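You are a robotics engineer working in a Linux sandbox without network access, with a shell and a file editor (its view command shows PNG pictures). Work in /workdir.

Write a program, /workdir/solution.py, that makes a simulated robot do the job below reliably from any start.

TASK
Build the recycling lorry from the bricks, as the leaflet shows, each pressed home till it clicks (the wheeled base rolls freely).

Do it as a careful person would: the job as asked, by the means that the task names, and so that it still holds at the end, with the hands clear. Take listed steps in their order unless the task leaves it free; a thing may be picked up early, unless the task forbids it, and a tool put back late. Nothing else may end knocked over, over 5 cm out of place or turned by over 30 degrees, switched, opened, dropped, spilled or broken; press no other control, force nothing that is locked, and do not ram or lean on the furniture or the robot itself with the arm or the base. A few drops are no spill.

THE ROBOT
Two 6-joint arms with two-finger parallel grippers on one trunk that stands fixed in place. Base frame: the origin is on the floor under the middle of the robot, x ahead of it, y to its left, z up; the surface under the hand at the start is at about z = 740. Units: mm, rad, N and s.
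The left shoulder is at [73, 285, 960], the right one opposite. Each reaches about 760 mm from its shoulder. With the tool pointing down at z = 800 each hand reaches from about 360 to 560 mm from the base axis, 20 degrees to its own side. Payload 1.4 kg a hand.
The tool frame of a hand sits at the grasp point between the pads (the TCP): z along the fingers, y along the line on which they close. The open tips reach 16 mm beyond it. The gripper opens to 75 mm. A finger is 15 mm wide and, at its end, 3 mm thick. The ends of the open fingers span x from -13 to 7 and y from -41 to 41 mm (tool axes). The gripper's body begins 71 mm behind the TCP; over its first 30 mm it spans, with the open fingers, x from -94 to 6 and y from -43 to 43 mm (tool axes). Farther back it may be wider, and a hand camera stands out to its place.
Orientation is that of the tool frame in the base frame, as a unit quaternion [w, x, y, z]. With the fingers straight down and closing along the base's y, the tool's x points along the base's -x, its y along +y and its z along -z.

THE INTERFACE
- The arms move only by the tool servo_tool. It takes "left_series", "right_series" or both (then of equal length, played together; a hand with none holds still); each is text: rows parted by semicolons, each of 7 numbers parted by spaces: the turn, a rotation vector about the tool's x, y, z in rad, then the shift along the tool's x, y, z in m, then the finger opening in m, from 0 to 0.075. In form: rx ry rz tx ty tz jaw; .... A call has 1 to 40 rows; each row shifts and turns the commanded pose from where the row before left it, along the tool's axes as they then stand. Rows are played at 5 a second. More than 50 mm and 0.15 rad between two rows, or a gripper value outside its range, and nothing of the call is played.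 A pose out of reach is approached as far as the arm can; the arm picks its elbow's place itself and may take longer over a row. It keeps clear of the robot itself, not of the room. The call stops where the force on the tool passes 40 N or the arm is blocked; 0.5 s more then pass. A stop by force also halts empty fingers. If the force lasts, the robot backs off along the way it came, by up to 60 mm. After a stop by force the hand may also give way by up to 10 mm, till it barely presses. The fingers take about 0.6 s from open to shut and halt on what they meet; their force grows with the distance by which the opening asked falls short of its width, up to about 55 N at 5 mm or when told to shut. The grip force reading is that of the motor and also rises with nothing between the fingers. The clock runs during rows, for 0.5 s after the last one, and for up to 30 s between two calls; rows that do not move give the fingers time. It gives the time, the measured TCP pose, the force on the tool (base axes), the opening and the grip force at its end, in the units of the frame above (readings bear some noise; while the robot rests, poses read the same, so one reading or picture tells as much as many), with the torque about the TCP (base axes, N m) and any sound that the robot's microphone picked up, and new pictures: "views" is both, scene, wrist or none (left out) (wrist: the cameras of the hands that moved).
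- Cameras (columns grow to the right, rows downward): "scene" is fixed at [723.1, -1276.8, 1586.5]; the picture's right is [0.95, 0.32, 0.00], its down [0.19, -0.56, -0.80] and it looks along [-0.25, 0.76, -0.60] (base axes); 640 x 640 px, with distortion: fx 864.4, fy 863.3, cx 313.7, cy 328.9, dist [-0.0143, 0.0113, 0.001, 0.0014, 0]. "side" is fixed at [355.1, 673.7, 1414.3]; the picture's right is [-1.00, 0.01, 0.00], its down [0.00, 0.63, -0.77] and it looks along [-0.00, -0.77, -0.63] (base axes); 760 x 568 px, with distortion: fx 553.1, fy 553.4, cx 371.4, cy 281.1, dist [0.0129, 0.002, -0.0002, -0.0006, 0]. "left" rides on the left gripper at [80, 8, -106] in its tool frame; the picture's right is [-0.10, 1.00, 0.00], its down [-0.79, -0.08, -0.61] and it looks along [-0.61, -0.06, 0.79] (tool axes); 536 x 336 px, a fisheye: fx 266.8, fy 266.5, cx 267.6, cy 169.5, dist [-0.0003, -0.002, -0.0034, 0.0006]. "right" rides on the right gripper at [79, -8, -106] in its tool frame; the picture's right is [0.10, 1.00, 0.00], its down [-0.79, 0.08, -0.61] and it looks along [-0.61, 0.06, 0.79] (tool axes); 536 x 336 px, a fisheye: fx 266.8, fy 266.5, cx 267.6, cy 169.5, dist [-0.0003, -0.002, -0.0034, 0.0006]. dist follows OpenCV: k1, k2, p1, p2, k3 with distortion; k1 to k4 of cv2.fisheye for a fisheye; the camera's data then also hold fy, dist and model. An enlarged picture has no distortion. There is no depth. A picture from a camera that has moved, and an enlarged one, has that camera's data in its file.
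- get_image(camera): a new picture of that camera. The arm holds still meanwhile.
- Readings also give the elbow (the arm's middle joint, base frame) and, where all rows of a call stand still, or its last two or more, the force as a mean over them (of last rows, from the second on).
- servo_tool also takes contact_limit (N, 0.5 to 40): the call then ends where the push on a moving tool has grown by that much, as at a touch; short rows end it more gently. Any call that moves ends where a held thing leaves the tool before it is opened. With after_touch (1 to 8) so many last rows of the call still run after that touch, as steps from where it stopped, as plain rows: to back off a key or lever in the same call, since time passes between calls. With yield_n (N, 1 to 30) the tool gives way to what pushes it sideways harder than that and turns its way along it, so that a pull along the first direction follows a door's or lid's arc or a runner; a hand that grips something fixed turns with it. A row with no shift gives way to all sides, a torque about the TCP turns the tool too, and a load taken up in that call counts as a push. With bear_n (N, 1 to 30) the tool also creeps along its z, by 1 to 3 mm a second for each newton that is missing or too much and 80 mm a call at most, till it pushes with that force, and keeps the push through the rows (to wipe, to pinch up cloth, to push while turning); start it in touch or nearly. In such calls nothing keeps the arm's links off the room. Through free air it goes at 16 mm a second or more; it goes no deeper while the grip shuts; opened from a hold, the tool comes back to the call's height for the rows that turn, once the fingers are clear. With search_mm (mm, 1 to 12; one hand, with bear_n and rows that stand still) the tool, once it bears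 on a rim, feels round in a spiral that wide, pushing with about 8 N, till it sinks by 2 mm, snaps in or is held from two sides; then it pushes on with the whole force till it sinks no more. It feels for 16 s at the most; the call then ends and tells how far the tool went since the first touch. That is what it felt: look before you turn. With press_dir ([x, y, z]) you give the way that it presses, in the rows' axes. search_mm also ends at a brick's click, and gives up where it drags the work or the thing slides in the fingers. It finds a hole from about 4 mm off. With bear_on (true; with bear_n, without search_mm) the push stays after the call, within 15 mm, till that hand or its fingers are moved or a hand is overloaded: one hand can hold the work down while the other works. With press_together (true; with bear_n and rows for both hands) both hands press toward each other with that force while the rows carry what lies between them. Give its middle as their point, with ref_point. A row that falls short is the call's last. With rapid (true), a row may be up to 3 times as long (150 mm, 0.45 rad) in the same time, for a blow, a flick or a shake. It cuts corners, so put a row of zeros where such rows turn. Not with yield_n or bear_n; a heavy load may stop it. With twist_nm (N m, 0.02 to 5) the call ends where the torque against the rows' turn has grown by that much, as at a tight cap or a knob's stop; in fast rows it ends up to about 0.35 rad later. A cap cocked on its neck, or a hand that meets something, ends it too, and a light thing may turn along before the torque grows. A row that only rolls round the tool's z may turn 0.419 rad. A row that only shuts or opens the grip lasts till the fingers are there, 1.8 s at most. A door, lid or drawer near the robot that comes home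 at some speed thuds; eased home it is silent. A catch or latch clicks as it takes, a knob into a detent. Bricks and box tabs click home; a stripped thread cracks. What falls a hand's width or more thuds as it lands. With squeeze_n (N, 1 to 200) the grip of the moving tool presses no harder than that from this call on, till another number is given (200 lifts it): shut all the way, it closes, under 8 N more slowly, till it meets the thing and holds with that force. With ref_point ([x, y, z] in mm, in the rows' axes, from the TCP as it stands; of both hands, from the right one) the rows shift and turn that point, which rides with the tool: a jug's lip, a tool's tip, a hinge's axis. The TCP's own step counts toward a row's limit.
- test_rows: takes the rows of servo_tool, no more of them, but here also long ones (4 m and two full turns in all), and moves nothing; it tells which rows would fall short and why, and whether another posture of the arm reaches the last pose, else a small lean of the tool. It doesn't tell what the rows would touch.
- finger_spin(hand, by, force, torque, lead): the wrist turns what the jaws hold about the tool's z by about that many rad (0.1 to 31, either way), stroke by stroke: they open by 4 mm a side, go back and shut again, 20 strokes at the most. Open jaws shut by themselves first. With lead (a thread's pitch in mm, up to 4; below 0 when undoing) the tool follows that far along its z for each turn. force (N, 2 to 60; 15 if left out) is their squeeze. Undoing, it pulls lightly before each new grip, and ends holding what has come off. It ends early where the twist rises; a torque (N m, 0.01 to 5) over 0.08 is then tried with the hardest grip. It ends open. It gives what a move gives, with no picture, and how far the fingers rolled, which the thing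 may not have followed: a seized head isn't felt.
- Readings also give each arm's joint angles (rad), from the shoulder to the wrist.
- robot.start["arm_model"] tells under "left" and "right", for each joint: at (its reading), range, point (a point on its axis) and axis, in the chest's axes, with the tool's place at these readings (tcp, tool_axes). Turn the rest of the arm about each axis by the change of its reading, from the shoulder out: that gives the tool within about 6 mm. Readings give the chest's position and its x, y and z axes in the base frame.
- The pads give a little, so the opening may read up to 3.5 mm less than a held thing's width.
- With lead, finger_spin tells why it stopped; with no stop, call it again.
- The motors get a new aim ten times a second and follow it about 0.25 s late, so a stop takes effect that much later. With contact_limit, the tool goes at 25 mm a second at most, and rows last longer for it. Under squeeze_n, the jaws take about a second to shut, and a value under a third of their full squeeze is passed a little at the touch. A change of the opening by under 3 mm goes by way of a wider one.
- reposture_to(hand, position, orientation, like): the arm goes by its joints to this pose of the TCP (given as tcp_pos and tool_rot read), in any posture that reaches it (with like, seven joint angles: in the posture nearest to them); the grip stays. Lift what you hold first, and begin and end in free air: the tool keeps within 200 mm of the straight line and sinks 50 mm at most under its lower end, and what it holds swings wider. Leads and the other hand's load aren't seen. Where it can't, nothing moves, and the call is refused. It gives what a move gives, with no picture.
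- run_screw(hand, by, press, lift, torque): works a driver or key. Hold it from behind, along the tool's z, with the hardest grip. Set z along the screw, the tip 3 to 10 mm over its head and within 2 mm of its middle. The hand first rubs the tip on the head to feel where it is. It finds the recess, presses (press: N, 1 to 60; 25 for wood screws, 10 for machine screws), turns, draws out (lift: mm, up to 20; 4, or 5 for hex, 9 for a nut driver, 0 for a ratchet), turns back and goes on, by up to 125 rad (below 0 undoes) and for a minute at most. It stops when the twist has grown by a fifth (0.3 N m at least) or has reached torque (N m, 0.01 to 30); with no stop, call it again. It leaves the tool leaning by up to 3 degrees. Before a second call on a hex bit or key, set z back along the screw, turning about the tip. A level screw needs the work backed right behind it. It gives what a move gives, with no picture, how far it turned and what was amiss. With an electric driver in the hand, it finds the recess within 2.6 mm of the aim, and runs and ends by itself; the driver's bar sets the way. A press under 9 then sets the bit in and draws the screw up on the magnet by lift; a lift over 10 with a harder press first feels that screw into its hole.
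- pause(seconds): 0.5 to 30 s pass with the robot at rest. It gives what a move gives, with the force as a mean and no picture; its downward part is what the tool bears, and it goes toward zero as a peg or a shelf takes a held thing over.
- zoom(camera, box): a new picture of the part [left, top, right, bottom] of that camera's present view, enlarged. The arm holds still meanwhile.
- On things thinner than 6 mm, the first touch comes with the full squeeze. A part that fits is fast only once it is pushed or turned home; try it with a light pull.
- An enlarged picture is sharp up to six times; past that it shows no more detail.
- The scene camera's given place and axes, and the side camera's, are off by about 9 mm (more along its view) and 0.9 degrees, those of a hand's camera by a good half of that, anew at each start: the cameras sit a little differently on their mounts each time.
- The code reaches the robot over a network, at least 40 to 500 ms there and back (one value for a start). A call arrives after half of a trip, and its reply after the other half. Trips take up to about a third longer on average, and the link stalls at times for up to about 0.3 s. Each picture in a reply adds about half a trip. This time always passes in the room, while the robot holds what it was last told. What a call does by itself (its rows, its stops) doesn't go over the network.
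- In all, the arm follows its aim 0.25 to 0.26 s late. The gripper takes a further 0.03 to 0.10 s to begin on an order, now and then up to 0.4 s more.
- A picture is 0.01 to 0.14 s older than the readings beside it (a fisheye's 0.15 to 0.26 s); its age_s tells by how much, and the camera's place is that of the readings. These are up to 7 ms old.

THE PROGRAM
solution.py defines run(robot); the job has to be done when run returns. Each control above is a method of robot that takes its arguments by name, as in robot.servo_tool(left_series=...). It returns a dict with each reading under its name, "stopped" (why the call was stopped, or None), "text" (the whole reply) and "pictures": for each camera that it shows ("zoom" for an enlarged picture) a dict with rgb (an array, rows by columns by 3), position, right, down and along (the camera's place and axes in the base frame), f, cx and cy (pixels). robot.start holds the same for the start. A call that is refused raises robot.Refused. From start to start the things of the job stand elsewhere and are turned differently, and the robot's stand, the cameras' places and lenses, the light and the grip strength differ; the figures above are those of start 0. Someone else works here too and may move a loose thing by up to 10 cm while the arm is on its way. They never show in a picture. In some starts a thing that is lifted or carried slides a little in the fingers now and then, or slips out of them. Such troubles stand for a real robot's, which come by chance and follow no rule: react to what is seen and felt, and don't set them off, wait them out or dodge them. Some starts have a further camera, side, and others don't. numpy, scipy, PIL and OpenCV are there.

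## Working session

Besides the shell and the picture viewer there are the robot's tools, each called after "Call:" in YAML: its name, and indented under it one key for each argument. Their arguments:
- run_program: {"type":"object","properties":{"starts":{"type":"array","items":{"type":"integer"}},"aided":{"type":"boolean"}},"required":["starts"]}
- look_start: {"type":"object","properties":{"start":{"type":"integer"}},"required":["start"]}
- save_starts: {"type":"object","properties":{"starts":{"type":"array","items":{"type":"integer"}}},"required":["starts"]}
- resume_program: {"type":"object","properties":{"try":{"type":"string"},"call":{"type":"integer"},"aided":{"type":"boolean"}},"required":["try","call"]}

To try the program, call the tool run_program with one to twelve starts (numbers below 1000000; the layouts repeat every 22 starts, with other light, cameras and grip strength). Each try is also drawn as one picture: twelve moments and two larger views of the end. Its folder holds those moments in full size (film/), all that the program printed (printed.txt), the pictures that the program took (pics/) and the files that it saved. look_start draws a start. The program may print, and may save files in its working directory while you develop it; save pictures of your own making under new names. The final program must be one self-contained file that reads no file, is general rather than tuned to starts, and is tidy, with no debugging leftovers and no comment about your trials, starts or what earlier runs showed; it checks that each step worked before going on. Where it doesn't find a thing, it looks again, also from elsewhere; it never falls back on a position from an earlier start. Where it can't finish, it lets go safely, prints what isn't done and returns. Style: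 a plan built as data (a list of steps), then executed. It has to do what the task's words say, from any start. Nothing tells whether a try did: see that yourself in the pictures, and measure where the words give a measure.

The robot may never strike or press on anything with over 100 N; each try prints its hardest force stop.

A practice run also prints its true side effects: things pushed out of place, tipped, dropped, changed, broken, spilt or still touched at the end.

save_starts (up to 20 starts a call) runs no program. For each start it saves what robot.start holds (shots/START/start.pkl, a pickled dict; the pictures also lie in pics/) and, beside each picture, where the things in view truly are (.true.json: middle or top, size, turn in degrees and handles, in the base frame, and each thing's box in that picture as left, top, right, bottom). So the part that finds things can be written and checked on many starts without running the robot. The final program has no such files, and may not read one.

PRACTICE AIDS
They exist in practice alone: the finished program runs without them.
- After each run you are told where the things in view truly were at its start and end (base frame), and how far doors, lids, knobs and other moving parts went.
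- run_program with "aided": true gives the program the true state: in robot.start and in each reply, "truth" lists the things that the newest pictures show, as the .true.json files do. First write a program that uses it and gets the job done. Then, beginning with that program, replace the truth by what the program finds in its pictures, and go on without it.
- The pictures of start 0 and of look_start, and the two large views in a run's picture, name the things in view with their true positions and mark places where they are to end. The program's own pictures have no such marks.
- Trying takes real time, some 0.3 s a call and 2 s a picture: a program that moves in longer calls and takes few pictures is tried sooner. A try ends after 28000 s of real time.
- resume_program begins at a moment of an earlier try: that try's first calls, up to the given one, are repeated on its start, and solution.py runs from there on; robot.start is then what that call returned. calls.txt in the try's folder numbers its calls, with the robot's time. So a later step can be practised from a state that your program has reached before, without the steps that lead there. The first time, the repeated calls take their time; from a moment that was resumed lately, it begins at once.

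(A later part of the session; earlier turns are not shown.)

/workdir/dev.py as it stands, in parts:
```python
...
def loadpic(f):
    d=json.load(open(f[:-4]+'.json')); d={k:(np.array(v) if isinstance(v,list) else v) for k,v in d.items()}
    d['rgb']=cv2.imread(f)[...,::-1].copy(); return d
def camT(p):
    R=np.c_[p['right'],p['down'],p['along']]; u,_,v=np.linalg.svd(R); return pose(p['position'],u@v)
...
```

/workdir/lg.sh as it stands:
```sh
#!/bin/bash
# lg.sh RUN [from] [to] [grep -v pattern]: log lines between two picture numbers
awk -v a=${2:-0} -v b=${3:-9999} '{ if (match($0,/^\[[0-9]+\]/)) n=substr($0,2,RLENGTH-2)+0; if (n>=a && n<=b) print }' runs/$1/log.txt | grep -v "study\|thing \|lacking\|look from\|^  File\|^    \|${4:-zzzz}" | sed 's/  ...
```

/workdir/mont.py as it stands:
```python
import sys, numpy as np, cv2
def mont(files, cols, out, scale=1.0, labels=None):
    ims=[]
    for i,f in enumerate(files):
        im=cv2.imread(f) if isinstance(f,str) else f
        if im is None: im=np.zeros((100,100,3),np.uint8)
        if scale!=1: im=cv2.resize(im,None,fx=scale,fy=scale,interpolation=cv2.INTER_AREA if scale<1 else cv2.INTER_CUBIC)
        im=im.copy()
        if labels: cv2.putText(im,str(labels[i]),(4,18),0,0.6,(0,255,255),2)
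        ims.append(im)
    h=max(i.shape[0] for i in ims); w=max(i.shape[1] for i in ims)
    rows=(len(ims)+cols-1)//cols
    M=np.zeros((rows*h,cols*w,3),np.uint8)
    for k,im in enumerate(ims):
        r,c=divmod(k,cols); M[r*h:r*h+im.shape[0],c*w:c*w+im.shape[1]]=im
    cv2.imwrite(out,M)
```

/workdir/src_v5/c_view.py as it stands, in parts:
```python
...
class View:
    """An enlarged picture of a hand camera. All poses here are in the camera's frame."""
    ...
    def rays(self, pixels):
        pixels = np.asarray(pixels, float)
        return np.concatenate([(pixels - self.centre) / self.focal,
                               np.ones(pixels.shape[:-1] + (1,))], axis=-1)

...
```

View /workdir/v/a.png

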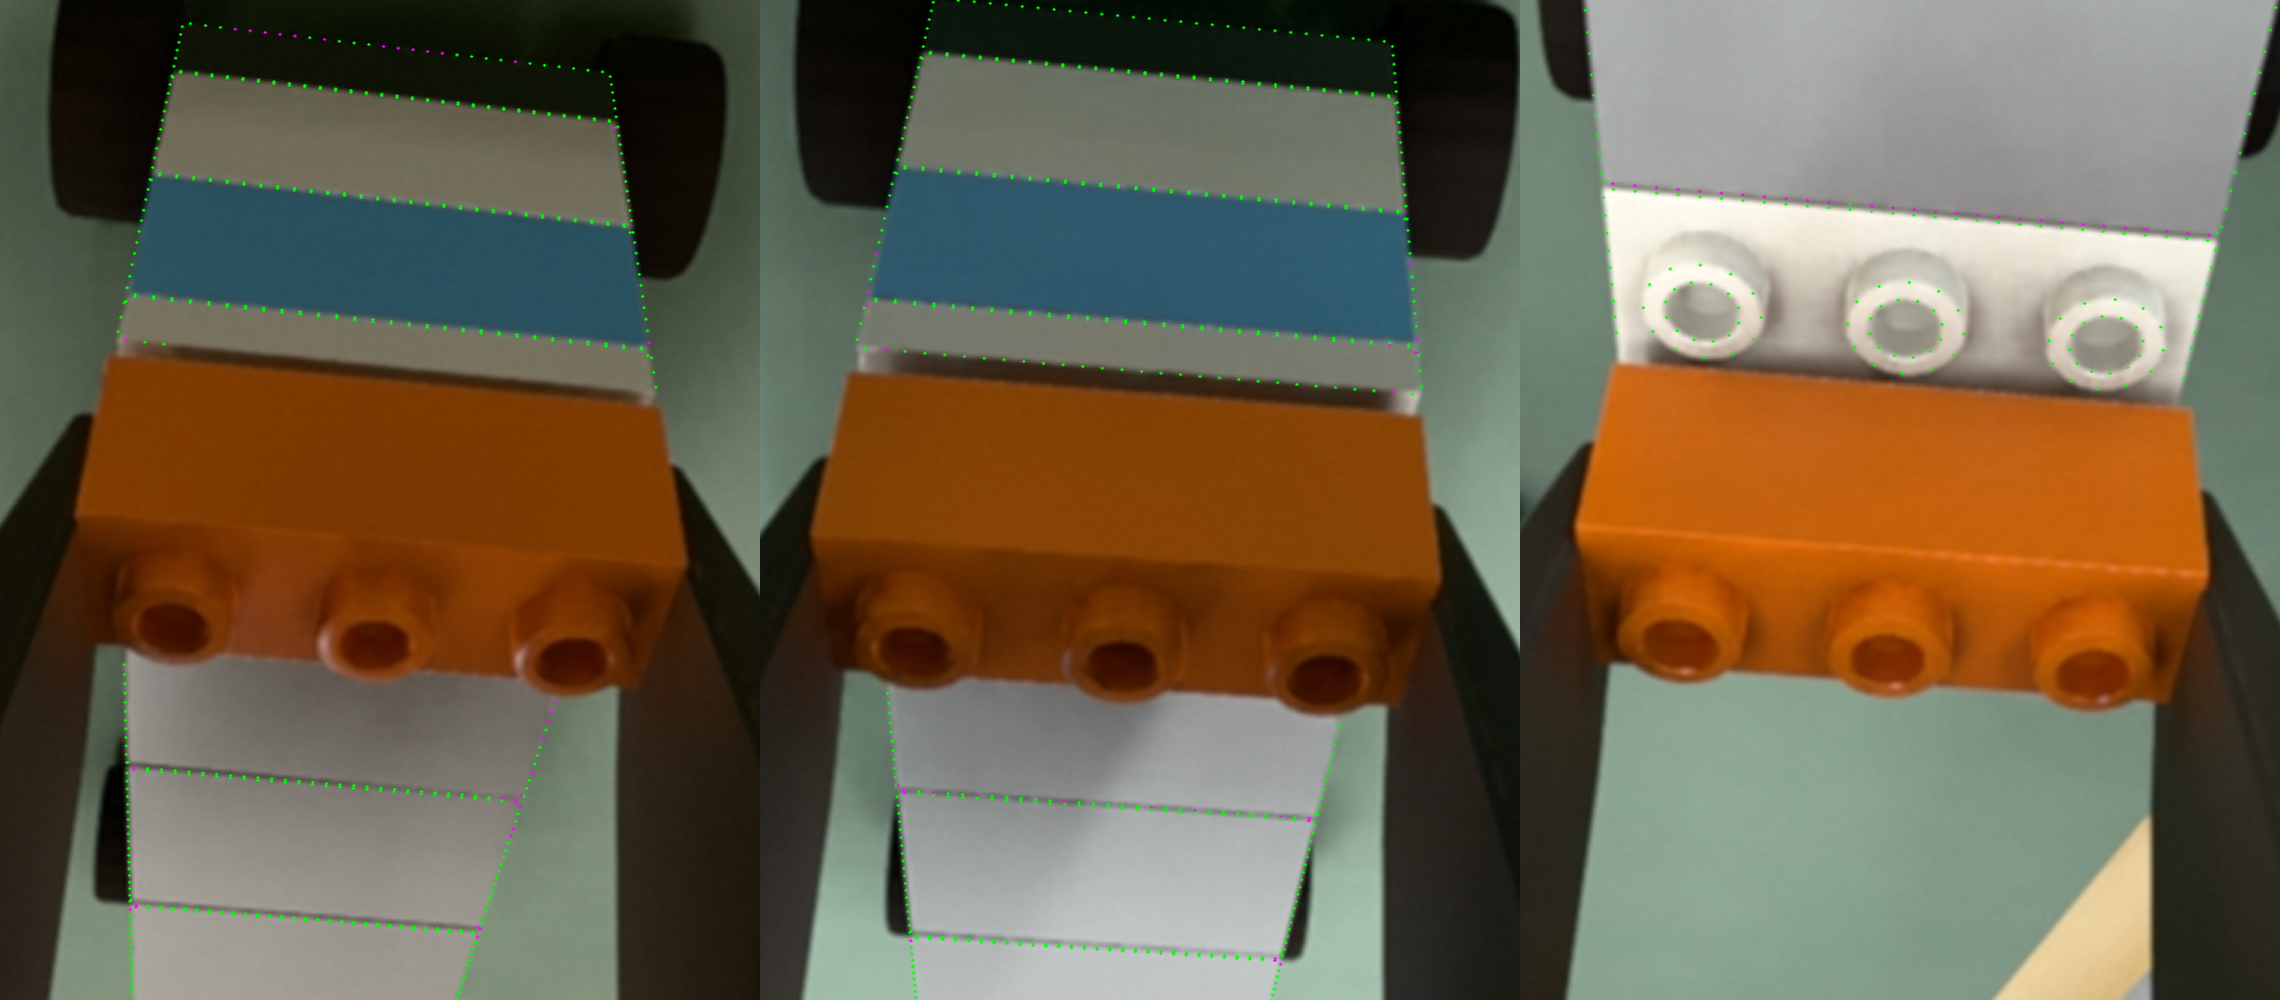

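```bash
cd /workdir; for s in 136 139 147 149 151; do echo $s $(grep -B0 "not in the hand" runs/030_start$s/log.txt | grep -o '^\[[0-9]*\]' | tr '\n' ' '); done; W=140 ./lg.sh 030_start147 0 40 | head -60; awk '/===== orange slope/{f=1} f' runs/030_start136/log.txt | grep -vE "slots|trim|study|look from|cmp" | sed 's/  */ /g; s/\[ /[/g; s/ \]/]/g' | cut -c1-130 | head -60
```

```text
136 [141] [149] [157] [166] [175]
139 [64] [79] [83]
147 [18] [23] [28] [35] [39] [43] [48] [52] [56] [60] [64] [68]
149 [170]
151 [240] [243]
[0] sight left 3 [-4.53 -0.85 -0.16]
[0] sight right 3 [4.85 -3.79 1.45]
[0] slots [0. -127. -133. -385. -441.] 596
[1] sight 14 0.8 [0.79 -4.5 3.26] [-0.4 0. 0.3]
[1] berth [451.5 -240. 749.] yaw 90.0 up [0. 0.] base [587.1 -109.8 750.2] yaw 90.4 up [-0.2 -0.1]
[1] clear the blue brick
[1] shift with right 0.0 0.5 width 32.0 48.0 tool z [-0. -0.21 -0.98]
[1] trim [0.8 -0.62 0.02] [0.2 0.1 0.1]
[1] trim [0.46 -0.78 1.61] [0.2 0.1 0.1]
[2] sight 14 0.87 [0.71 -3.58 -1.85] [-0.1 0.1 0.]
[3] watch 0.73 [1.05 -1.52 0.87] [0. 0. -0.1]
[3] at grip [-0.37 -0.14 1.75] force [-1.2 -0.7 0.5]
[4] held 0.64 [0.08 0.01 0.28] [-0.1 0.1 -0.2] opening 30.8
[4] put 0.2 [469.5 -402. 749.] yaw 90.0 up [0. 0.]
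[4] clear the yellow brick
[4] shift with right 0.0 0.4 width 48.0 64.0 tool z [0.21 -0. -0.98]
[5] sight 14 0.84 [2.17 -1.16 -3.03] [0.8 -0.8 0.1]
[6] watch 0.77 [-1.56 -1.56 0.92] [-0.1 0.1 -0.3]
[6] at grip [-0.72 1.28 -0.03] force [-0.6 0.2 -0.7]
[7] held 0.71 [0.08 0.24 0.02] [0.1 -0. -0.3] opening 46.7
[7] put 0.2 [523.5 -474. 749.] yaw -30.0 up [0. 0.]
[7] clear the red brick
[7] shift with right 0.0 0.6 width 32.0 48.0 tool z [0. 0.21 -0.98]
[8] sight 14 0.85 [1.05 1.44 -2.5] [0.4 0.9 0.2]
[9] watch 0.76 [1.27 -1. 0.37] [0.1 -0.1 -0.3]
[9] at grip [-1.97 0.5 -0.82] force [-3.7 -0.3 -0.3]
[10] held 0.68 [0.04 -0.15 0.08] [0.5 -0.2 0.3] opening 30.8
[10] put 0.6 [397.5 12. 749.] yaw -60.0 up [0. 0.]
[10] clear the grey tile
[10] shift with right 0.0 0.5 width 32.0 48.0 tool z [0. -0.21 -0.98]
[11] sight 14 0.73 [-0.74 -1.38 -0.91] [0.3 0.1 0.1]
[12] watch 0.71 [-0.07 -1.75 1.02] [-0. -0. -0.1]
[12] at grip [-2.49 0.18 1.69] force [-0.8 0.2 4.]
[13] held 0.75 [0.03 0.19 0.63] [-0.6 0.1 0.2] opening 30.4
[13] put 0.4 [559.5 -294. 749.] yaw 30.0 up [0. 0.]
[13] shift with right 2.0 2.2 width 48.0 64.0 tool z [0.57 -0.11 -0.81]
[13] slots [0. -82. -28. -275. -267.] 294
[14] sight 14 0.6 [2.2 3.65 0.89] [0.7 -0.1 0.2]
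[14] slots [0. -84. -25. -271. -265.] 294
[15] sight 30 0.6 [2.13 3.6 0.95] [0.7 -0.1 0.2]
[16] watch 0.56 [-2.16 -1.02 -2.35] [0. -0. -0.2]
[16] at grip [-0.76 2.58 1.69] force [-1.1 -0.2 0.4]
[17] watch 0.53 [0.66 -1. 1.65] [-0.2 -0.1 -0.1]
[17] at grip [0.8 -1.56 -0.78] force [0.6 0.7 -0.3]
[18] TROUBLE the dark grey base is not in the hand as it should be
[18] shift with right 2.0 2.3 width 48.0 64.0 tool z [0.57 -0.11 -0.81]
[18] slots [0. -96. -30. -293. -292.] 287
[19] sight 14 0.59 [2.36 1.94 -1.72] [0.3 0.2 0.2]
[19] slots [0. -96. -29. -293. -285.] 287
[20] sight 30 0.59 [2.33 2.09 -1.86] [0.3 0.2 0.2]
[21] watch 0.53 [-1.99 -2.5 2.54] [-0.5 -0. -0.2]
[21] at grip [-0.89 2.05 3.53] force [-2.2 -1.1 1.]
[22] watch 0.54 [1.14 1.41 -1.06] [0.3 -0.2 0.3]
[22] at grip [2.02 -0.67 1.42] force [-10.7 -2. 0.6]
[23] TROUBLE the dark grey base is not in the hand as it should be
[23] shift with right 2.0 2.2 width 48.0 64.0 tool z [0.57 -0.11 -0.81]
[23] slots [0. -90. -23. -278. -287.] 282
[24] sight 14 0.58 [0.79 -0.05 -1.29] [0.2 0.1 -0.1]
[24] slots [0. -90. -26. -280. -290.] 282
[25] sight 30 0.58 [0.85 -0.15 -1.38] [0.1 0.1 -0.2]
[132] ===== orange slope -80.0 51.2 [215.6 -59.9 745.4] yaw -103.3 up [-10.1 -0.1] cpu 109 wall 1969
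[132] direct inf
[132] shift with left 0.5 0.9 width 32.0 48.0 tool z [0. -0.21 -0.98]
[133] sight 14 0.41 [-0.02 -0.59 0.53] [-0.3 0.2 0.4]
[134] sight 30 0.43 [-0.16 -0.43 0.19] [-0.7 0.7 0.5]
[134] TROUBLE the orange slope is not where it was
[134] direct inf
[134] shift with left 1.0 1.2 width 32.0 48.0 tool z [-0. -0.21 -0.98]
[135] sight 14 0.37 [2.3 -0.83 0.32] [0. -0.3 -0.2]
[136] sight 30 0.37 [2.7 0.12 0.97] [0.3 -0.1 0.1]
[136] TROUBLE the orange slope is not where it was
[136] direct inf
[136] shift with left 1.0 1.1 width 32.0 48.0 tool z [0. -0.21 -0.98]
[137] sight 14 0.64 [1.16 -1.05 0.36] [0.7 -0.1 0.1]
[138] watch 0.08 [-4.77 -1.88 -0.02] [-0. 0. -0.6]
[138] at grip [2.09 3.34 -1.9] force [0.8 -1. 0.6]
[139] watch 0.02 [-1.94 -1.31 -0.02] [0. -0. 0.1]
[139] at grip [-1.98 2.49 -3.47] force [-0.7 1.5 0.]
[140] watch 0.09 [0.67 -6.57 -0.09] [0. 0. -0.6]
[140] at grip [-0.56 -0.33 -1.52] force [0.9 -1.3 -0.1]
[141] TROUBLE the orange slope is not in the hand as it should be
[141] direct inf
[141] shift with left 0.5 0.9 width 32.0 48.0 tool z [-0. -0.21 -0.98]
[142] sight 14 0.34 [-2.26 -1.24 0.98] [-0.7 -0.2 -2.5]
[143] sight 30 0.35 [-2.27 -1.05 0.38] [-1.1 -0.1 -2.5]
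[143] TROUBLE the orange slope is not where it was
[143] direct inf
[143] shift with left 1.0 1.1 width 32.0 48.0 tool z [-0. -0.21 -0.98]
[144] sight 14 0.37 [0.62 -1.09 -0.7] [0.4 0.3 -0.3]
[145] sight 30 0.37 [1.27 0.03 -0.48] [0.3 0.8 -0.2]
[145] TROUBLE the orange slope is not where it was
[145] direct inf
[145] shift with left 1.0 1.4 width 32.0 48.0 tool z [0. -0.21 -0.98]
[146] sight 14 0.76 [0.63 -1.09 -0.84] [-0.2 0.6 -0.4]
[147] watch 0.02 [-0.41 -0.76 -0.] [0. 0. -0.1]
[147] at grip [-0.27 3.81 -1.62] force [0.8 -1. 0.2]
[148] watch 0.03 [-1.33 -3.31 -0.03] [0. 0. -0.6]
[148] at grip [0.55 1.32 -1.44] force [-1.7 2.1 1.4]
[149] TROUBLE the orange slope is not in the hand as it should be
[149] direct inf
[149] shift with left 0.5 0.8 width 32.0 48.0 tool z [0. -0.21 -0.98]
[150] sight 14 0.39 [-4.92 -1.28 2.28] [0. -0.2 -1.7]
[151] sight 30 0.4 [-4.88 -1.34 2.41] [-0.3 -0.6 -1.7]
[151] TROUBLE the orange slope is not where it was
[151] direct inf
[151] shift with left 1.0 1.2 width 32.0 48.0 tool z [0. -0.21 -0.98]
[152] sight 14 0.38 [1.15 0.11 -0.7] [0.3 0.3 0.3]
[153] sight 30 0.4 [1.2 0.35 -1.21] [-0.1 0.1 -0.]
[153] TROUBLE the orange slope is not where it was
[153] direct inf
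[153] shift with left 1.0 1.0 width 32.0 48.0 tool z [0. -0.21 -0.98]
[154] sight 14 0.62 [0.98 -0.38 0.92] [0.2 -1.2 0.1]
[155] watch 0.03 [-2.98 1.68 0.02] [-0. -0. 0.4]
[155] at grip [-0.61 4.43 -1.69] force [0.3 -0.3 1.1]
[156] watch 0.03 [3.97 3.18 0.06] [-0. 0. 0.3]
[156] at grip [1.28 1.95 -1.74] force [-1. 1.4 0.2]
[157] TROUBLE the orange slope is not in the hand as it should be
[157] direct inf
[157] shift with left 0.5 0.8 width 32.0 48.0 tool z [0. -0.21 -0.98]
[158] sight 14 0.37 [-5.52 -2.1 2.06] [-0.1 -0.5 -2.3]
```

```bash
cd /workdir; python - <<'E'
from mont import *
R='runs/030_start%d/dbg/%03d.jpg'
mont([R%(136,k) for k in (133,135,138,141)]+[R%(139,k) for k in (63,64,79,83)]+[R%(147,k) for k in (14,17,18)]+[R%(149,170)],4,'v/a.png',.85)
E
```

```text
(no output)
```

View /workdir/v/a.png

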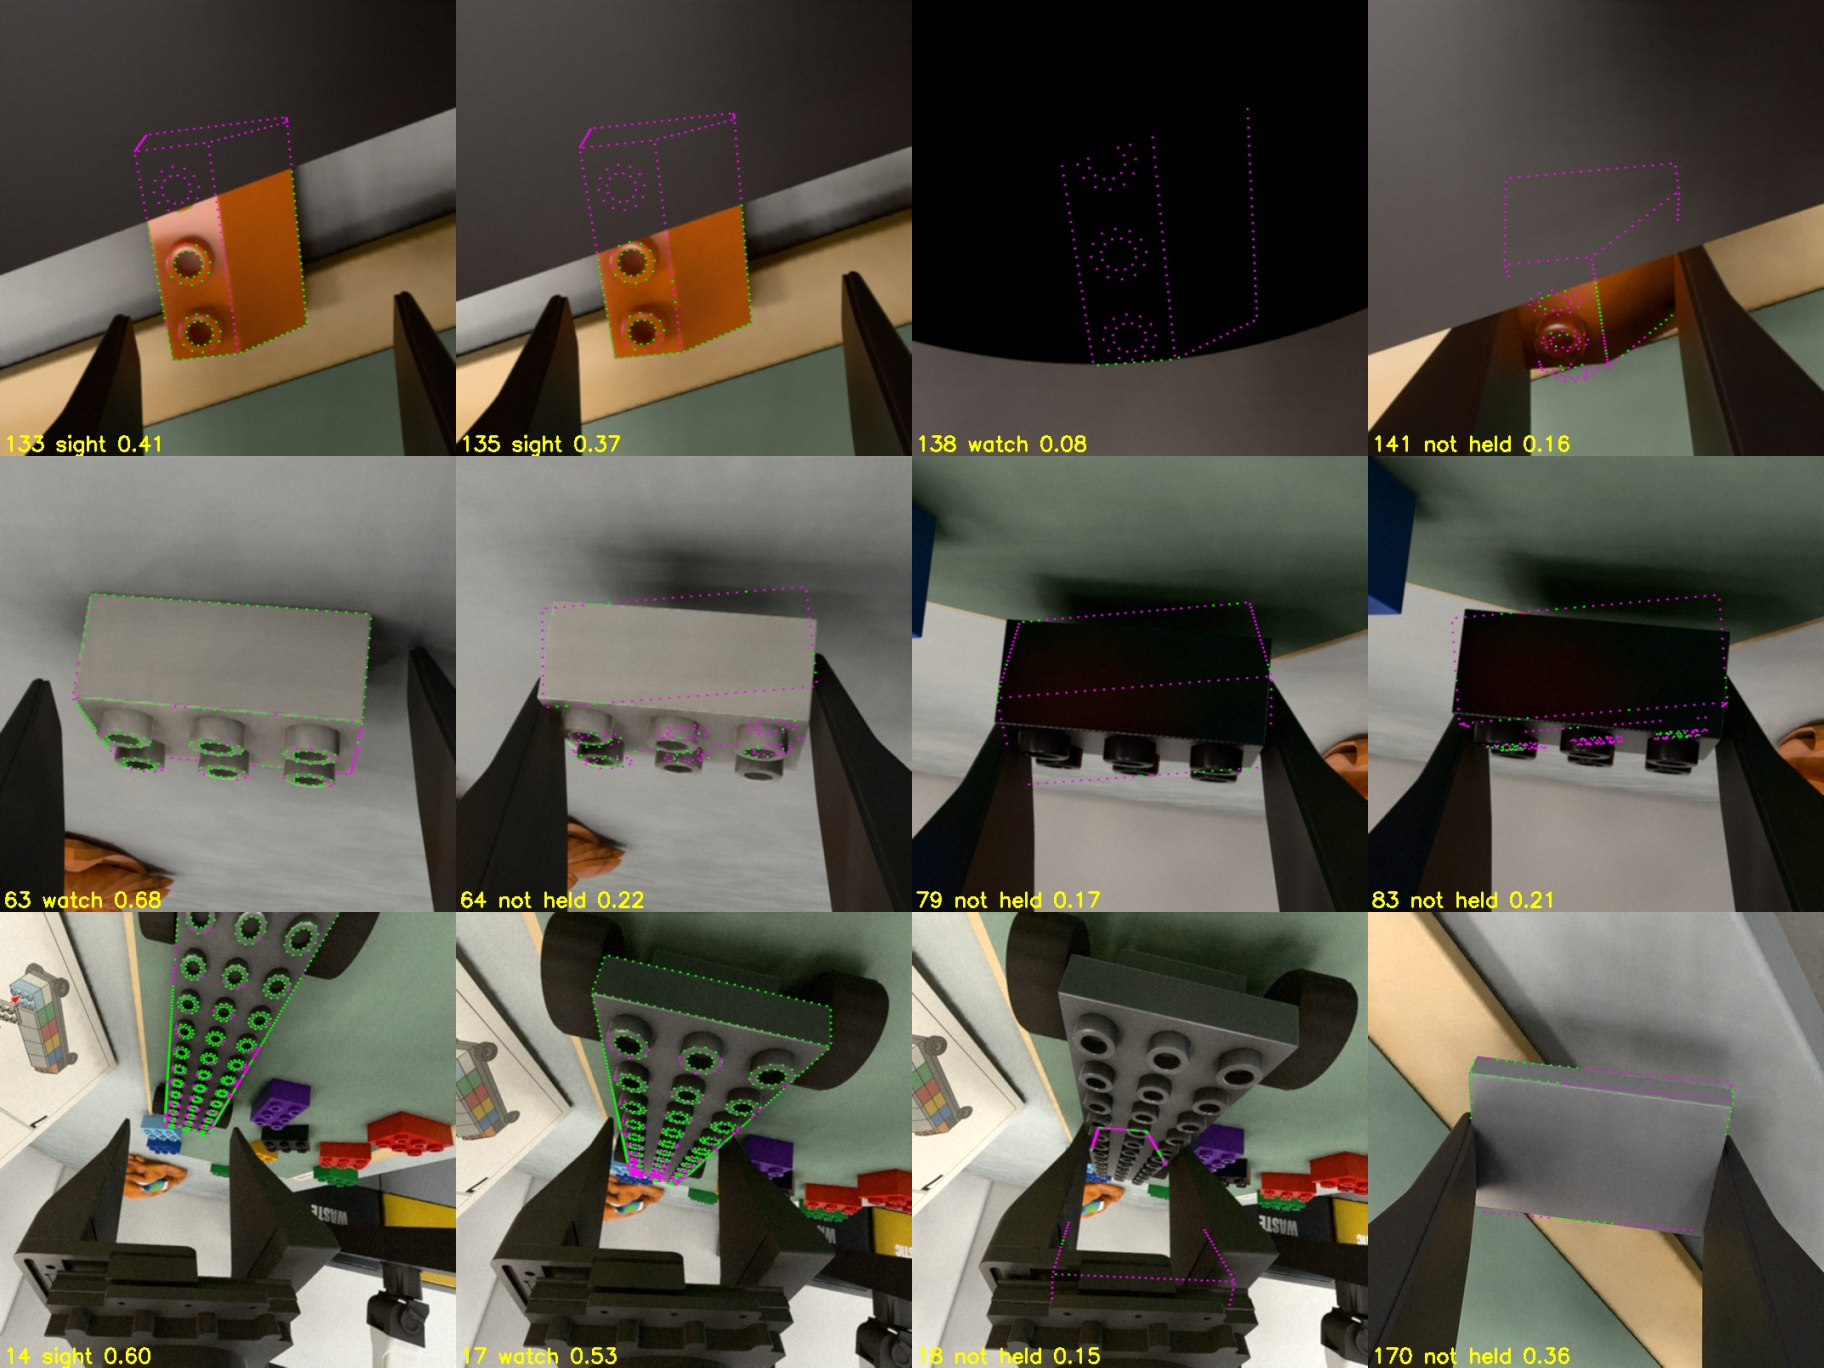

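```bash
cd /workdir; cat src/e_arm.py; grep -n "PLINTH" src/*.py | grep -v "^src/e_arm"
```

```text
# ------------------------------------------------------------------ an arm, its hand and its camera

STIFFNESS = np.array([80, 80, 80, 10, 10, 10]) * 1e3  # N mm per rad of each joint
DEAD_BAND = np.array([11, 18, -18, 14, 10, 12]) / 1e3  # rad in which friction holds each joint
TIP = np.array([3.0, 0.0, 16.0])  # the point between the fingertips, in the tool's frame
WIDE = 75.0
DOWN = np.diag([-1.0, 1.0, -1.0])
PLINTH = (0, 0, 0, 150, 449, 851)  # the box on which the trunk stands
PLINTH_BODY = prism([(-150, 0), (150, 0), (150, 851), (-150, 851)], 898, spacing=500)
HAND_BALLS = np.array([(-18, 30, -53, 49), (-18, -30, -53, 49), (-93, 51, -53, 20),
                       (-93, -51, -53, 20), (77, 0, -135, 37)])  # x, y, z and radius


class Trouble(Exception):
    """A step did not work out."""


class Link:
    """Calls the robot, and keeps count of the parts that it has heard click home."""

    def __init__(self, robot):
        self.robot, self.start = robot, robot.start
        self.clicks = 0  # less the pops of parts that came loose again

    def call(self, tool, **arguments):
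        try:
            reply = getattr(self.robot, tool)(**arguments)
        except self.robot.Refused as refusal:
            raise Trouble(f'{tool} was refused: {refusal}') from refusal
        if notes(reply['text']) and (tool == 'servo_tool' or 'heard' in reply['text']): note('    robot:', notes(reply['text']))  #DBG
        heard = ' '.join(re.findall('heard: .*', reply['text']))
        self.clicks += heard.count('click') - heard.count('pop')
        return reply


def hand_pose(tip, yaw=0.0, lean=0.0, roll=0.0):
    """The tool with its fingertips at a place, heading along yaw and leaning out that way."""
    axes = turn(Z * yaw) @ turn(X * roll) @ turn(-Y * lean) @ DOWN
    return pose(np.asarray(tip) - axes @ TIP, axes)


def hand_points(opening):
    """Points on the fingers, the gripper's body and the camera, in the tool's frame."""
    points = []
    for z, thickness in ((16, 3), (7, 4.5), (-2, 6), (-12, 8), (-25, 11), (-38, 14)):
        for x in np.linspace(z - 17, 6.5, 2 + (16 - z) // 16):
            points += [(x, side * (opening / 2 + out), z) for side in (-1, 1) for out in (0, thickness)]
    points += itertools.product((-94, -60, -27, 6), (-43, -15, 15, 43), (-52,))
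    points += itertools.product((-94, 6), (-60, 60), (-100,))
    points += itertools.product((73, 87, 101), (-22, 0, 22), (-107, -135))
    return np.array(points, float)


def finger_screens(opening):
    """The fingers and the gripper's body as solids in the tool's frame, to mask them in pictures."""
    solids = [[(1, 0, 0, -6.5), (0, 0, 1, -16), (-1, 0, 1, -17), (0, 0, -1, -75),
               (0, -side, 0, opening / 2), (0, side, 0.22, -opening / 2 - 6.5)] for side in (-1, 1)]
    solids.append([(1, 0, 0, -8), (0, 0, 1, 66), (0, 1, 0, -65), (0, -1, 0, -65),
                   (-1, 0, 0, -95), (0, 0, -1, -100)])
    solids = [planes / length(planes[:, :3])[:, None] for planes in np.array(solids, float)]
    return Body(np.zeros((0, 4, 3)), solids, np.zeros((0, 3)))


def camera_pose(picture):
    axes = np.c_[picture['right'], picture['down'], picture['along']]
    return pose(picture['position'], Rotation.from_matrix(axes).as_matrix())


class Arm:
    """Moves one arm in true poses; `errors` tells how they differ from its readings."""

    def __init__(self, link, side):
        self.link, self.side, start = link, side, link.start
        self.chain = Chain(start['arm_model'][side], np.array(start['chest position']))
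        self.sign = np.sign(self.chain.foot[1])
        self.errors = np.zeros(21)  # the mount's shift and turn, joint offsets, play, camera's turn
        self.sight = np.zeros(3)  # how far the camera sits from its given place
        self.jaw, self.trims = WIDE, 0
        self.command = self._reading(start)
        self._take(start)
        self.lens = start['pictures'][side]
        self.mount = inverse(self.command) @ camera_pose(self.lens)
        self._map_sight()

    def _reading(self, reply):
        w, x, y, z = reply[self.side + '_tool_rot']
        return pose(reply[self.side + '_tcp_pos'], Rotation.from_quat([x, y, z, w]).as_matrix())

    def _take(self, reply):
        self.reading = self._reading(reply)
        self.angles, self.aim = self.chain.solve(np.array([self.reading, self.command]))[0]
        self.strain = np.tanh((self.aim - self.angles) / 0.003)
        self.opening = reply[self.side + '_opening']
        self.force = np.array(reply[self.side + '_contact_force'])  #DBG

    # ---- true poses and joint readings

    @property
    def base(self):
        foot = pose(self.chain.foot)
        return nudged(foot, self.errors[:6]) @ inverse(foot)

    @property
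    def eye(self):
        """The camera's pose in the tool's frame."""
        return pose(TIP, turn(self.errors[18:])) @ pose(self.sight - TIP) @ self.mount

    @property
    def tool(self):
        return self.tool_at(self.angles, self.strain)

    @property
    def camera(self):
        return self.tool @ self.eye

    @property
    def aimed(self):
        return self.tool_at(self.aim)

    def tool_at(self, angles, strain=0.0):
        return self.base @ self.chain.links(angles + self.errors[6:12] + self.errors[12:18] * strain)[0]

    def solve(self, tools):
        angles, room = self.chain.solve(inverse(self.base) @ tools)
        return angles - self.errors[6:12], room

    def clearance(self, angles):
        """For each set of joint angles how far the hand stays from the robot's plinth."""
        middles = carried(self.chain.tools(angles), HAND_BALLS[:, :3])
        return (box_gap(middles, PLINTH) - HAND_BALLS[:, 3]).min(axis=1)

    # ---- moving

    def _rows(self, aims, command):
        """The rows that lead through the joint aims, and the commanded pose after each."""
        rows, commands = [], []
        for angles in aims:
            goal = self.chain.links(np.clip(angles, *(self.chain.limits + [0.01, -0.01]).T))[0]
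            step = difference(command, goal)
            for left in range(int(max(length(step[:3]) / 48, length(step[3:]) / 0.145)) + 1, 0, -1):
                step = difference(command, goal) / left
                step = np.r_[step[:3].round(1), step[3:].round(4)]
                command = nudged(command, step)
                rows.append(' '.join(f'{v:.4f}' for v in (*step[3:], *step[:3] / 1e3, self.jaw / 1e3)))
                commands.append(command)
        return rows, commands

    def play(self, aims, jaw=None):
        """Plays joint aims, one a row."""
        self.jaw = self.jaw if jaw is None else float(np.clip(jaw, 0, WIDE))
        rows, commands = self._rows(aims, self.command)
        for first in range(0, len(rows), 40):
            reply = self.link.call('servo_tool', **{self.side + '_series': ';'.join(rows[first:first + 40])})
            self.command = commands[:first + 40][-1]
            self._take(reply)
            halted = reply['stopped'] or ('out of reach' in reply['text'] and 'out of reach')
            if halted or length(self.reading[:3, 3] - self.command[:3, 3]) > 28:
                note('    reset', sd(difference(self.command, self.reading)))  #DBG
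                self.command, self.trims = self.reading, 0
                self._take(reply)
                raise Trouble(f'the {self.side} arm stopped: {halted or "it is far off its aim"}')

    def allows(self, aims):
        """Whether the robot can take these joint aims without meeting itself."""
        command, rows = self.command, []
        for angles in aims:
            goal = self.chain.links(angles)[0]
            step, command = difference(command, goal), goal
            rows.append(' '.join(f'{v:.5f}' for v in (*step[3:], *step[:3] / 1e3, self.jaw / 1e3)))
        return 'fall short' not in self.link.call('test_rows', **{self.side + '_series': ';'.join(rows)})['text']

    def swing(self, start, end):
        """Poses along the way between two poses on which all joints turn evenly."""
        first, last = self.solve(np.array([start, end]))[0]
        count = int(max(np.abs(last - first) / [0.09, 0.11, 0.11, 0.13, 0.13, 0.13])) + 1
        return [self.tool_at(first + (last - first) * k / count) for k in range(count + 1)]

    def swaying(self, tools, swings):
        """Joint aims along a path that swing about it, by so many dead bands in each row.

        The swings keep the joints slipping, so that their friction leaves no offset."""
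        path = self.solve(np.array(tools))[0]
        aims = path + np.outer(swings * (-1) ** np.arange(len(path)), DEAD_BAND)
        cramped = self.clearance(aims) < np.minimum(self.clearance(path), 7)
        return list(np.where(cramped[:, None], path, aims))

    def easing(self, tool, drop=0.0):
        """Joint aims that sink onto a pose and then swing about it less and less."""
        heights = drop * np.linspace(1, 0, 1 + int(np.ceil(drop / 8)))[1:] ** 1.5
        swings = np.r_[np.full(len(heights), 1.3), np.linspace(1.4, 0, 14)]
        return self.swaying([shifted(tool, Z * z) for z in (*heights, *[0] * 14)], swings)

    def landing(self, tool, drop):
        """Joint aims that sink, swinging less and less, till the fingertips bear on what is at a pose."""
        heights = np.r_[np.arange(drop - 8, 9, -8), np.linspace(7, 3, 20)]
        swings = np.minimum(np.linspace(0.07 * len(heights), 0, len(heights)), 1.4)
        aims = self.swaying([shifted(tool, Z * z) for z in heights], swings)
        return aims + [self.pushing(self.solve(tool)[0], -Z * 3.5, apply(tool, TIP))] * 2

    def trim(self):
        """After easing in free air: takes up what lies between the command and the readings."""
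        offset = difference(self.command, self.reading)
        self.trims = self.trims + 1 if length(offset[:3]) < 5 else 0
        note('    trim', sd(offset))  #DBG
        self.command = nudged(self.command, offset * np.clip(1 / (self.trims + 0.5), 0.1, 1))
        self.aim = self.chain.solve(self.command)[0]

    def pushing(self, angles, force, place):
        """The aim at which the arm, held at these angles, puts this force on that place."""
        jacobian = self.chain.jacobian(angles + self.errors[6:12], apply(inverse(self.base), place))
        return angles + jacobian[:3].T @ force / STIFFNESS

    # ---- looking

    def pixel(self, points):
        """Where points in the camera's frame lie in its whole fisheye picture."""
        off_axis = np.arctan2(length(points[..., :2]), points[..., 2])[..., None]
        off_axis = off_axis * np.polyval([*self.lens['dist'][::-1], 1], off_axis ** 2)
        focal = [self.lens['f'], self.lens['fy']]
        return off_axis * unit(points[..., :2]) * focal + [self.lens['cx'], self.lens['cy']]

    def _map_sight(self):
        """Notes for every fourth pixel how far (rad) it is from the open hand or the picture's rim."""
        rows, columns = np.indices(np.array(self.lens['rgb'].shape[:2]) // 4) * 4 + 2
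        spokes = (np.dstack([columns, rows]).reshape(-1, 2) - [self.lens['cx'], self.lens['cy']]) / self.lens['f']
        rays = np.c_[unit(spokes) * np.sin(length(spokes))[:, None], np.cos(length(spokes))]
        free = ~finger_screens(WIDE).hides(apply(self.eye, 400 * rays), self.eye[:3, 3], 2.0)
        free = (free & (rays[:, 2] > 0.5)).reshape(rows.shape).astype(np.uint8)
        self._sight_map = cv2.distanceTransform(np.pad(free, 1), cv2.DIST_L2, 5) * 4 / self.lens['f']

    def sees(self, points):
        """For points in the camera's frame: the radius (mm) about each that the open hand leaves in view."""
        cells = np.clip(self.pixel(points) // 4 + 1, 0, np.array(self._sight_map.shape[::-1]) - 1).astype(int)
        return self._sight_map[cells[..., 1], cells[..., 0]] * length(points)

    def look(self, place, radius):
        """An enlarged picture of a ball about a true place."""
        point = apply(inverse(self.camera), place)
        size = np.array(self.lens['rgb'].shape[1::-1])
        half = round(min(self.lens['f'] * np.arctan2(radius, length(point)), size[1] / 2))
        middle = np.clip(self.pixel(point), half, size - half).round()
        box = [int(v) for v in (*(middle - half), *(middle + half))]
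        picture = self.link.call('zoom', camera=self.side, box=box)['pictures']['zoom']
        view = View(picture)
        view.arm, view.strain = self, self.strain
        view.angles = self.chain.solve(camera_pose(picture) @ inverse(self.mount))[0]
        view.screens.append((finger_screens(self.opening).moved(inverse(self.eye)), 1.5))
        return view

    def camera_of(self, view):
        return self.tool_at(view.angles, view.strain) @ self.eye

    def look_at_tips(self):
        return self.look(apply(self.tool, TIP), 55)

    def fit_tips(self, views):
        """Sets the camera's place from the open fingertips, which are dark in every view."""
        greys = [cv2.GaussianBlur(view.rgb.max(axis=2).astype(np.float32), (0, 0), 1) for view in views]
        grey = np.max([grey / np.percentile(grey, 70) for grey in greys], axis=0)
        _, labels, stats, _ = cv2.connectedComponentsWithStats((grey < 0.55).astype(np.uint8))
        dark = np.argwhere((labels > 0) & (stats[labels, cv2.CC_STAT_AREA] > 3000))[:, ::-1]
        view, tool, rays = views[0], inverse(self.eye), []
        for side in (-1, 1):
            tip = np.array([6.0, side * (self.opening / 2 + 1.2), 16.0])
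            expected = view.project(apply(tool, tip))
            onward = unit(expected - view.project(apply(tool, tip - [6, 0, 8])))
            pixels = dark[length(dark - expected) < 110]
            if not len(pixels):
                return False
            ahead = pixels @ onward
            end = pixels[ahead > ahead.max() - 5].mean(axis=0)
            rays.append(view.rays(end + onward * (ahead.max() - end @ onward)))
        span = tool[:3, 1] * (self.opening + 2.4)
        ends = np.linalg.lstsq(np.c_[-rays[0], rays[1]], span, rcond=None)[0][:, None] * rays
        sight = self.sight + [6, 0, 16] - apply(self.eye, ends.mean(axis=0))
        if length(ends[1] - ends[0] - span) > 2.0 or length(sight) > 20:
            return False
        self.sight = sight
        self._map_sight()
        return True
src/h_world.py:243:        return np.minimum(self.gap(rays, [thing]), box_gap(rays, PLINTH).min(axis=-1)) < 0
src/h_world.py:248:        for box in [PLINTH] + self.obstacles(without):
src/k_handle.py:51:        view.screens.append((PLINTH_BODY.moved(inverse(camera)), 1.0))
```

```bash
cd /workdir; ls runs/030_start136/ runs/030_start136/film | head -30; python - <<'E'
import cv2,glob
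a=cv2.imread('start0/pics/000_scene.png'); b=cv2.imread('start0/pics/000_side.png')
import numpy as np
a=cv2.resize(a[150:480,40:420],None,fx=2.2,fy=2.2); b=cv2.resize(b[100:430,330:760],None,fx=2.2,fy=2.2)
cv2.imwrite('v/a.png',np.hstack([a,b]))
E
```

```text
runs/030_start136/:
calls.txt
cmp
dbg
film
film.png
log.txt
pics
printed.txt
solution.py

runs/030_start136/film:
00_0s.png
01_45s.png
02_80s.png
03_128s.png
04_182s.png
05_304s.png
06_429s.png
07_633s.png
08_740s.png
09_917s.png
10_1073s.png
11_1313s.png
```

View /workdir/v/a.png

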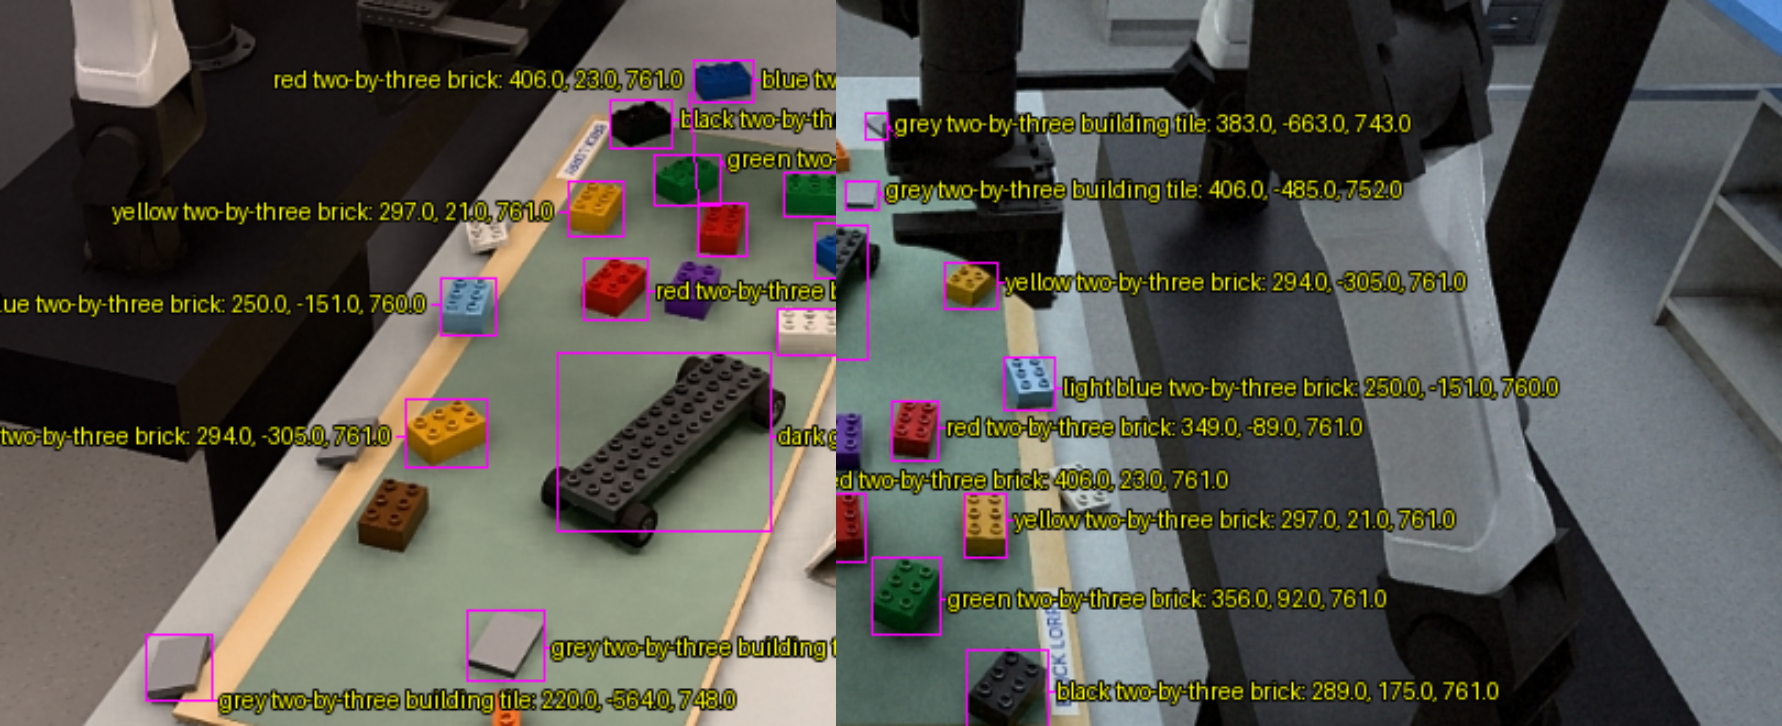

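```bash
cd /workdir; cat t46.py; python t46.py 030_start136 133 135 137 138 141 142 144
```

```text
import sys,glob,cv2,numpy as np
run=sys.argv[1]
pics=sorted(glob.glob(f'runs/{run}/pics/*zoom*.png'),key=lambda p:int(p.split('/')[-1].split('_')[0]))
calls=[l.split() for l in open(f'runs/{run}/calls.txt')]
z=[c[0] for c in calls if c[-1]=='zoom']
print(len(pics),len(z))
sm=[cv2.resize(cv2.imread(p),(24,24),interpolation=cv2.INTER_AREA).astype(float) for p in pics]
for n in sys.argv[2:]:
    d=cv2.resize(cv2.imread(f'runs/{run}/dbg/{int(n):03d}.jpg'),(24,24),interpolation=cv2.INTER_AREA).astype(float)
    k=np.argmin([np.median(abs(s-d)) for s in sm]); print(n,pics[k],z[k] if len(z)==len(pics) else '?')
391 391
133 runs/030_start136/pics/595_zoom.png 538
135 runs/030_start136/pics/607_zoom.png 550
137 runs/030_start136/pics/623_zoom.png 565
138 runs/030_start136/pics/625_zoom.png 567
141 runs/030_start136/pics/632_zoom.png 574
142 runs/030_start136/pics/641_zoom.png 583
144 runs/030_start136/pics/654_zoom.png 595
```

```bash
cd /workdir; cat > t54.py <<'E'
from dev import *
rows=[]
for n in (595,607,623,625,632,641,654):
    p=loadpic(f'runs/030_start136/pics/{n}_zoom.png'); T=camT(p); v=View(p)
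    g=cv2.GaussianBlur(v.rgb.max(axis=2).astype(float),(0,0),1.5)
    out=[]
    for col in (20,60,480,515):
        k=np.argmax(np.diff(g[:,col])>4)
        out.append((col,k))
    R=np.array([T[:3,:3]@v.rays(o) for o in out])
    print(n,T[:3,3].round(1),out,'x at z=851:',(T[0,3]+R[:,0]*(851-T[2,3])/R[:,2]).round(1),'slope',(R[:,0]/R[:,2]).round(2))
E
python t54.py; grep "sight left\|sight right" runs/030_start136/log.txt
```

```text
595 [142.6 -43.5 929.5] [(20, np.int64(313)), (60, np.int64(298)), (480, np.int64(143)), (515, np.int64(130))] x at z=851: [172.5 172.1 169.  168.7] slope [-0.38 -0.38 -0.34 -0.33]
607 [136.3 -43.4 930.9] [(20, np.int64(344)), (60, np.int64(330)), (480, np.int64(187)), (515, np.int64(175))] x at z=851: [173.1 172.7 169.5 169.3] slope [-0.46 -0.46 -0.42 -0.41]
623 [149.2 -48.4 931.6] [(20, np.int64(234)), (60, np.int64(219)), (480, np.int64(66)), (515, np.int64(53))] x at z=851: [169.8 169.5 166.7 166.5] slope [-0.26 -0.25 -0.22 -0.21]
625 [147.4 -49.5 882.9] [(20, np.int64(402)), (60, np.int64(411)), (480, np.int64(380)), (515, np.int64(367))] x at z=851: [168.4 169.4 172.7 172.4] slope [-0.66 -0.69 -0.79 -0.78]
632 [145.8 -49.8 900.5] [(20, np.int64(407)), (60, np.int64(394)), (480, np.int64(254)), (515, np.int64(242))] x at z=851: [178.5 178.3 175.4 175.2] slope [-0.66 -0.66 -0.6  -0.59]
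641 [141.7 -46.4 920.4] [(20, np.int64(361)), (60, np.int64(347)), (480, np.int64(199)), (515, np.int64(186))] x at z=851: [174.3 174.  171.  170.7] slope [-0.47 -0.47 -0.42 -0.42]
654 [137.9 -41.1 930.6] [(20, np.int64(334)), (60, np.int64(320)), (480, np.int64(168)), (515, np.int64(155))] x at z=851: [171.7 171.4 168.3 168.1] slope [-0.42 -0.42 -0.38 -0.38]
[0] sight left 3 [ 6.38 -2.54  0.59]
[0] sight right 3 [2.64 8.15 1.63]
```

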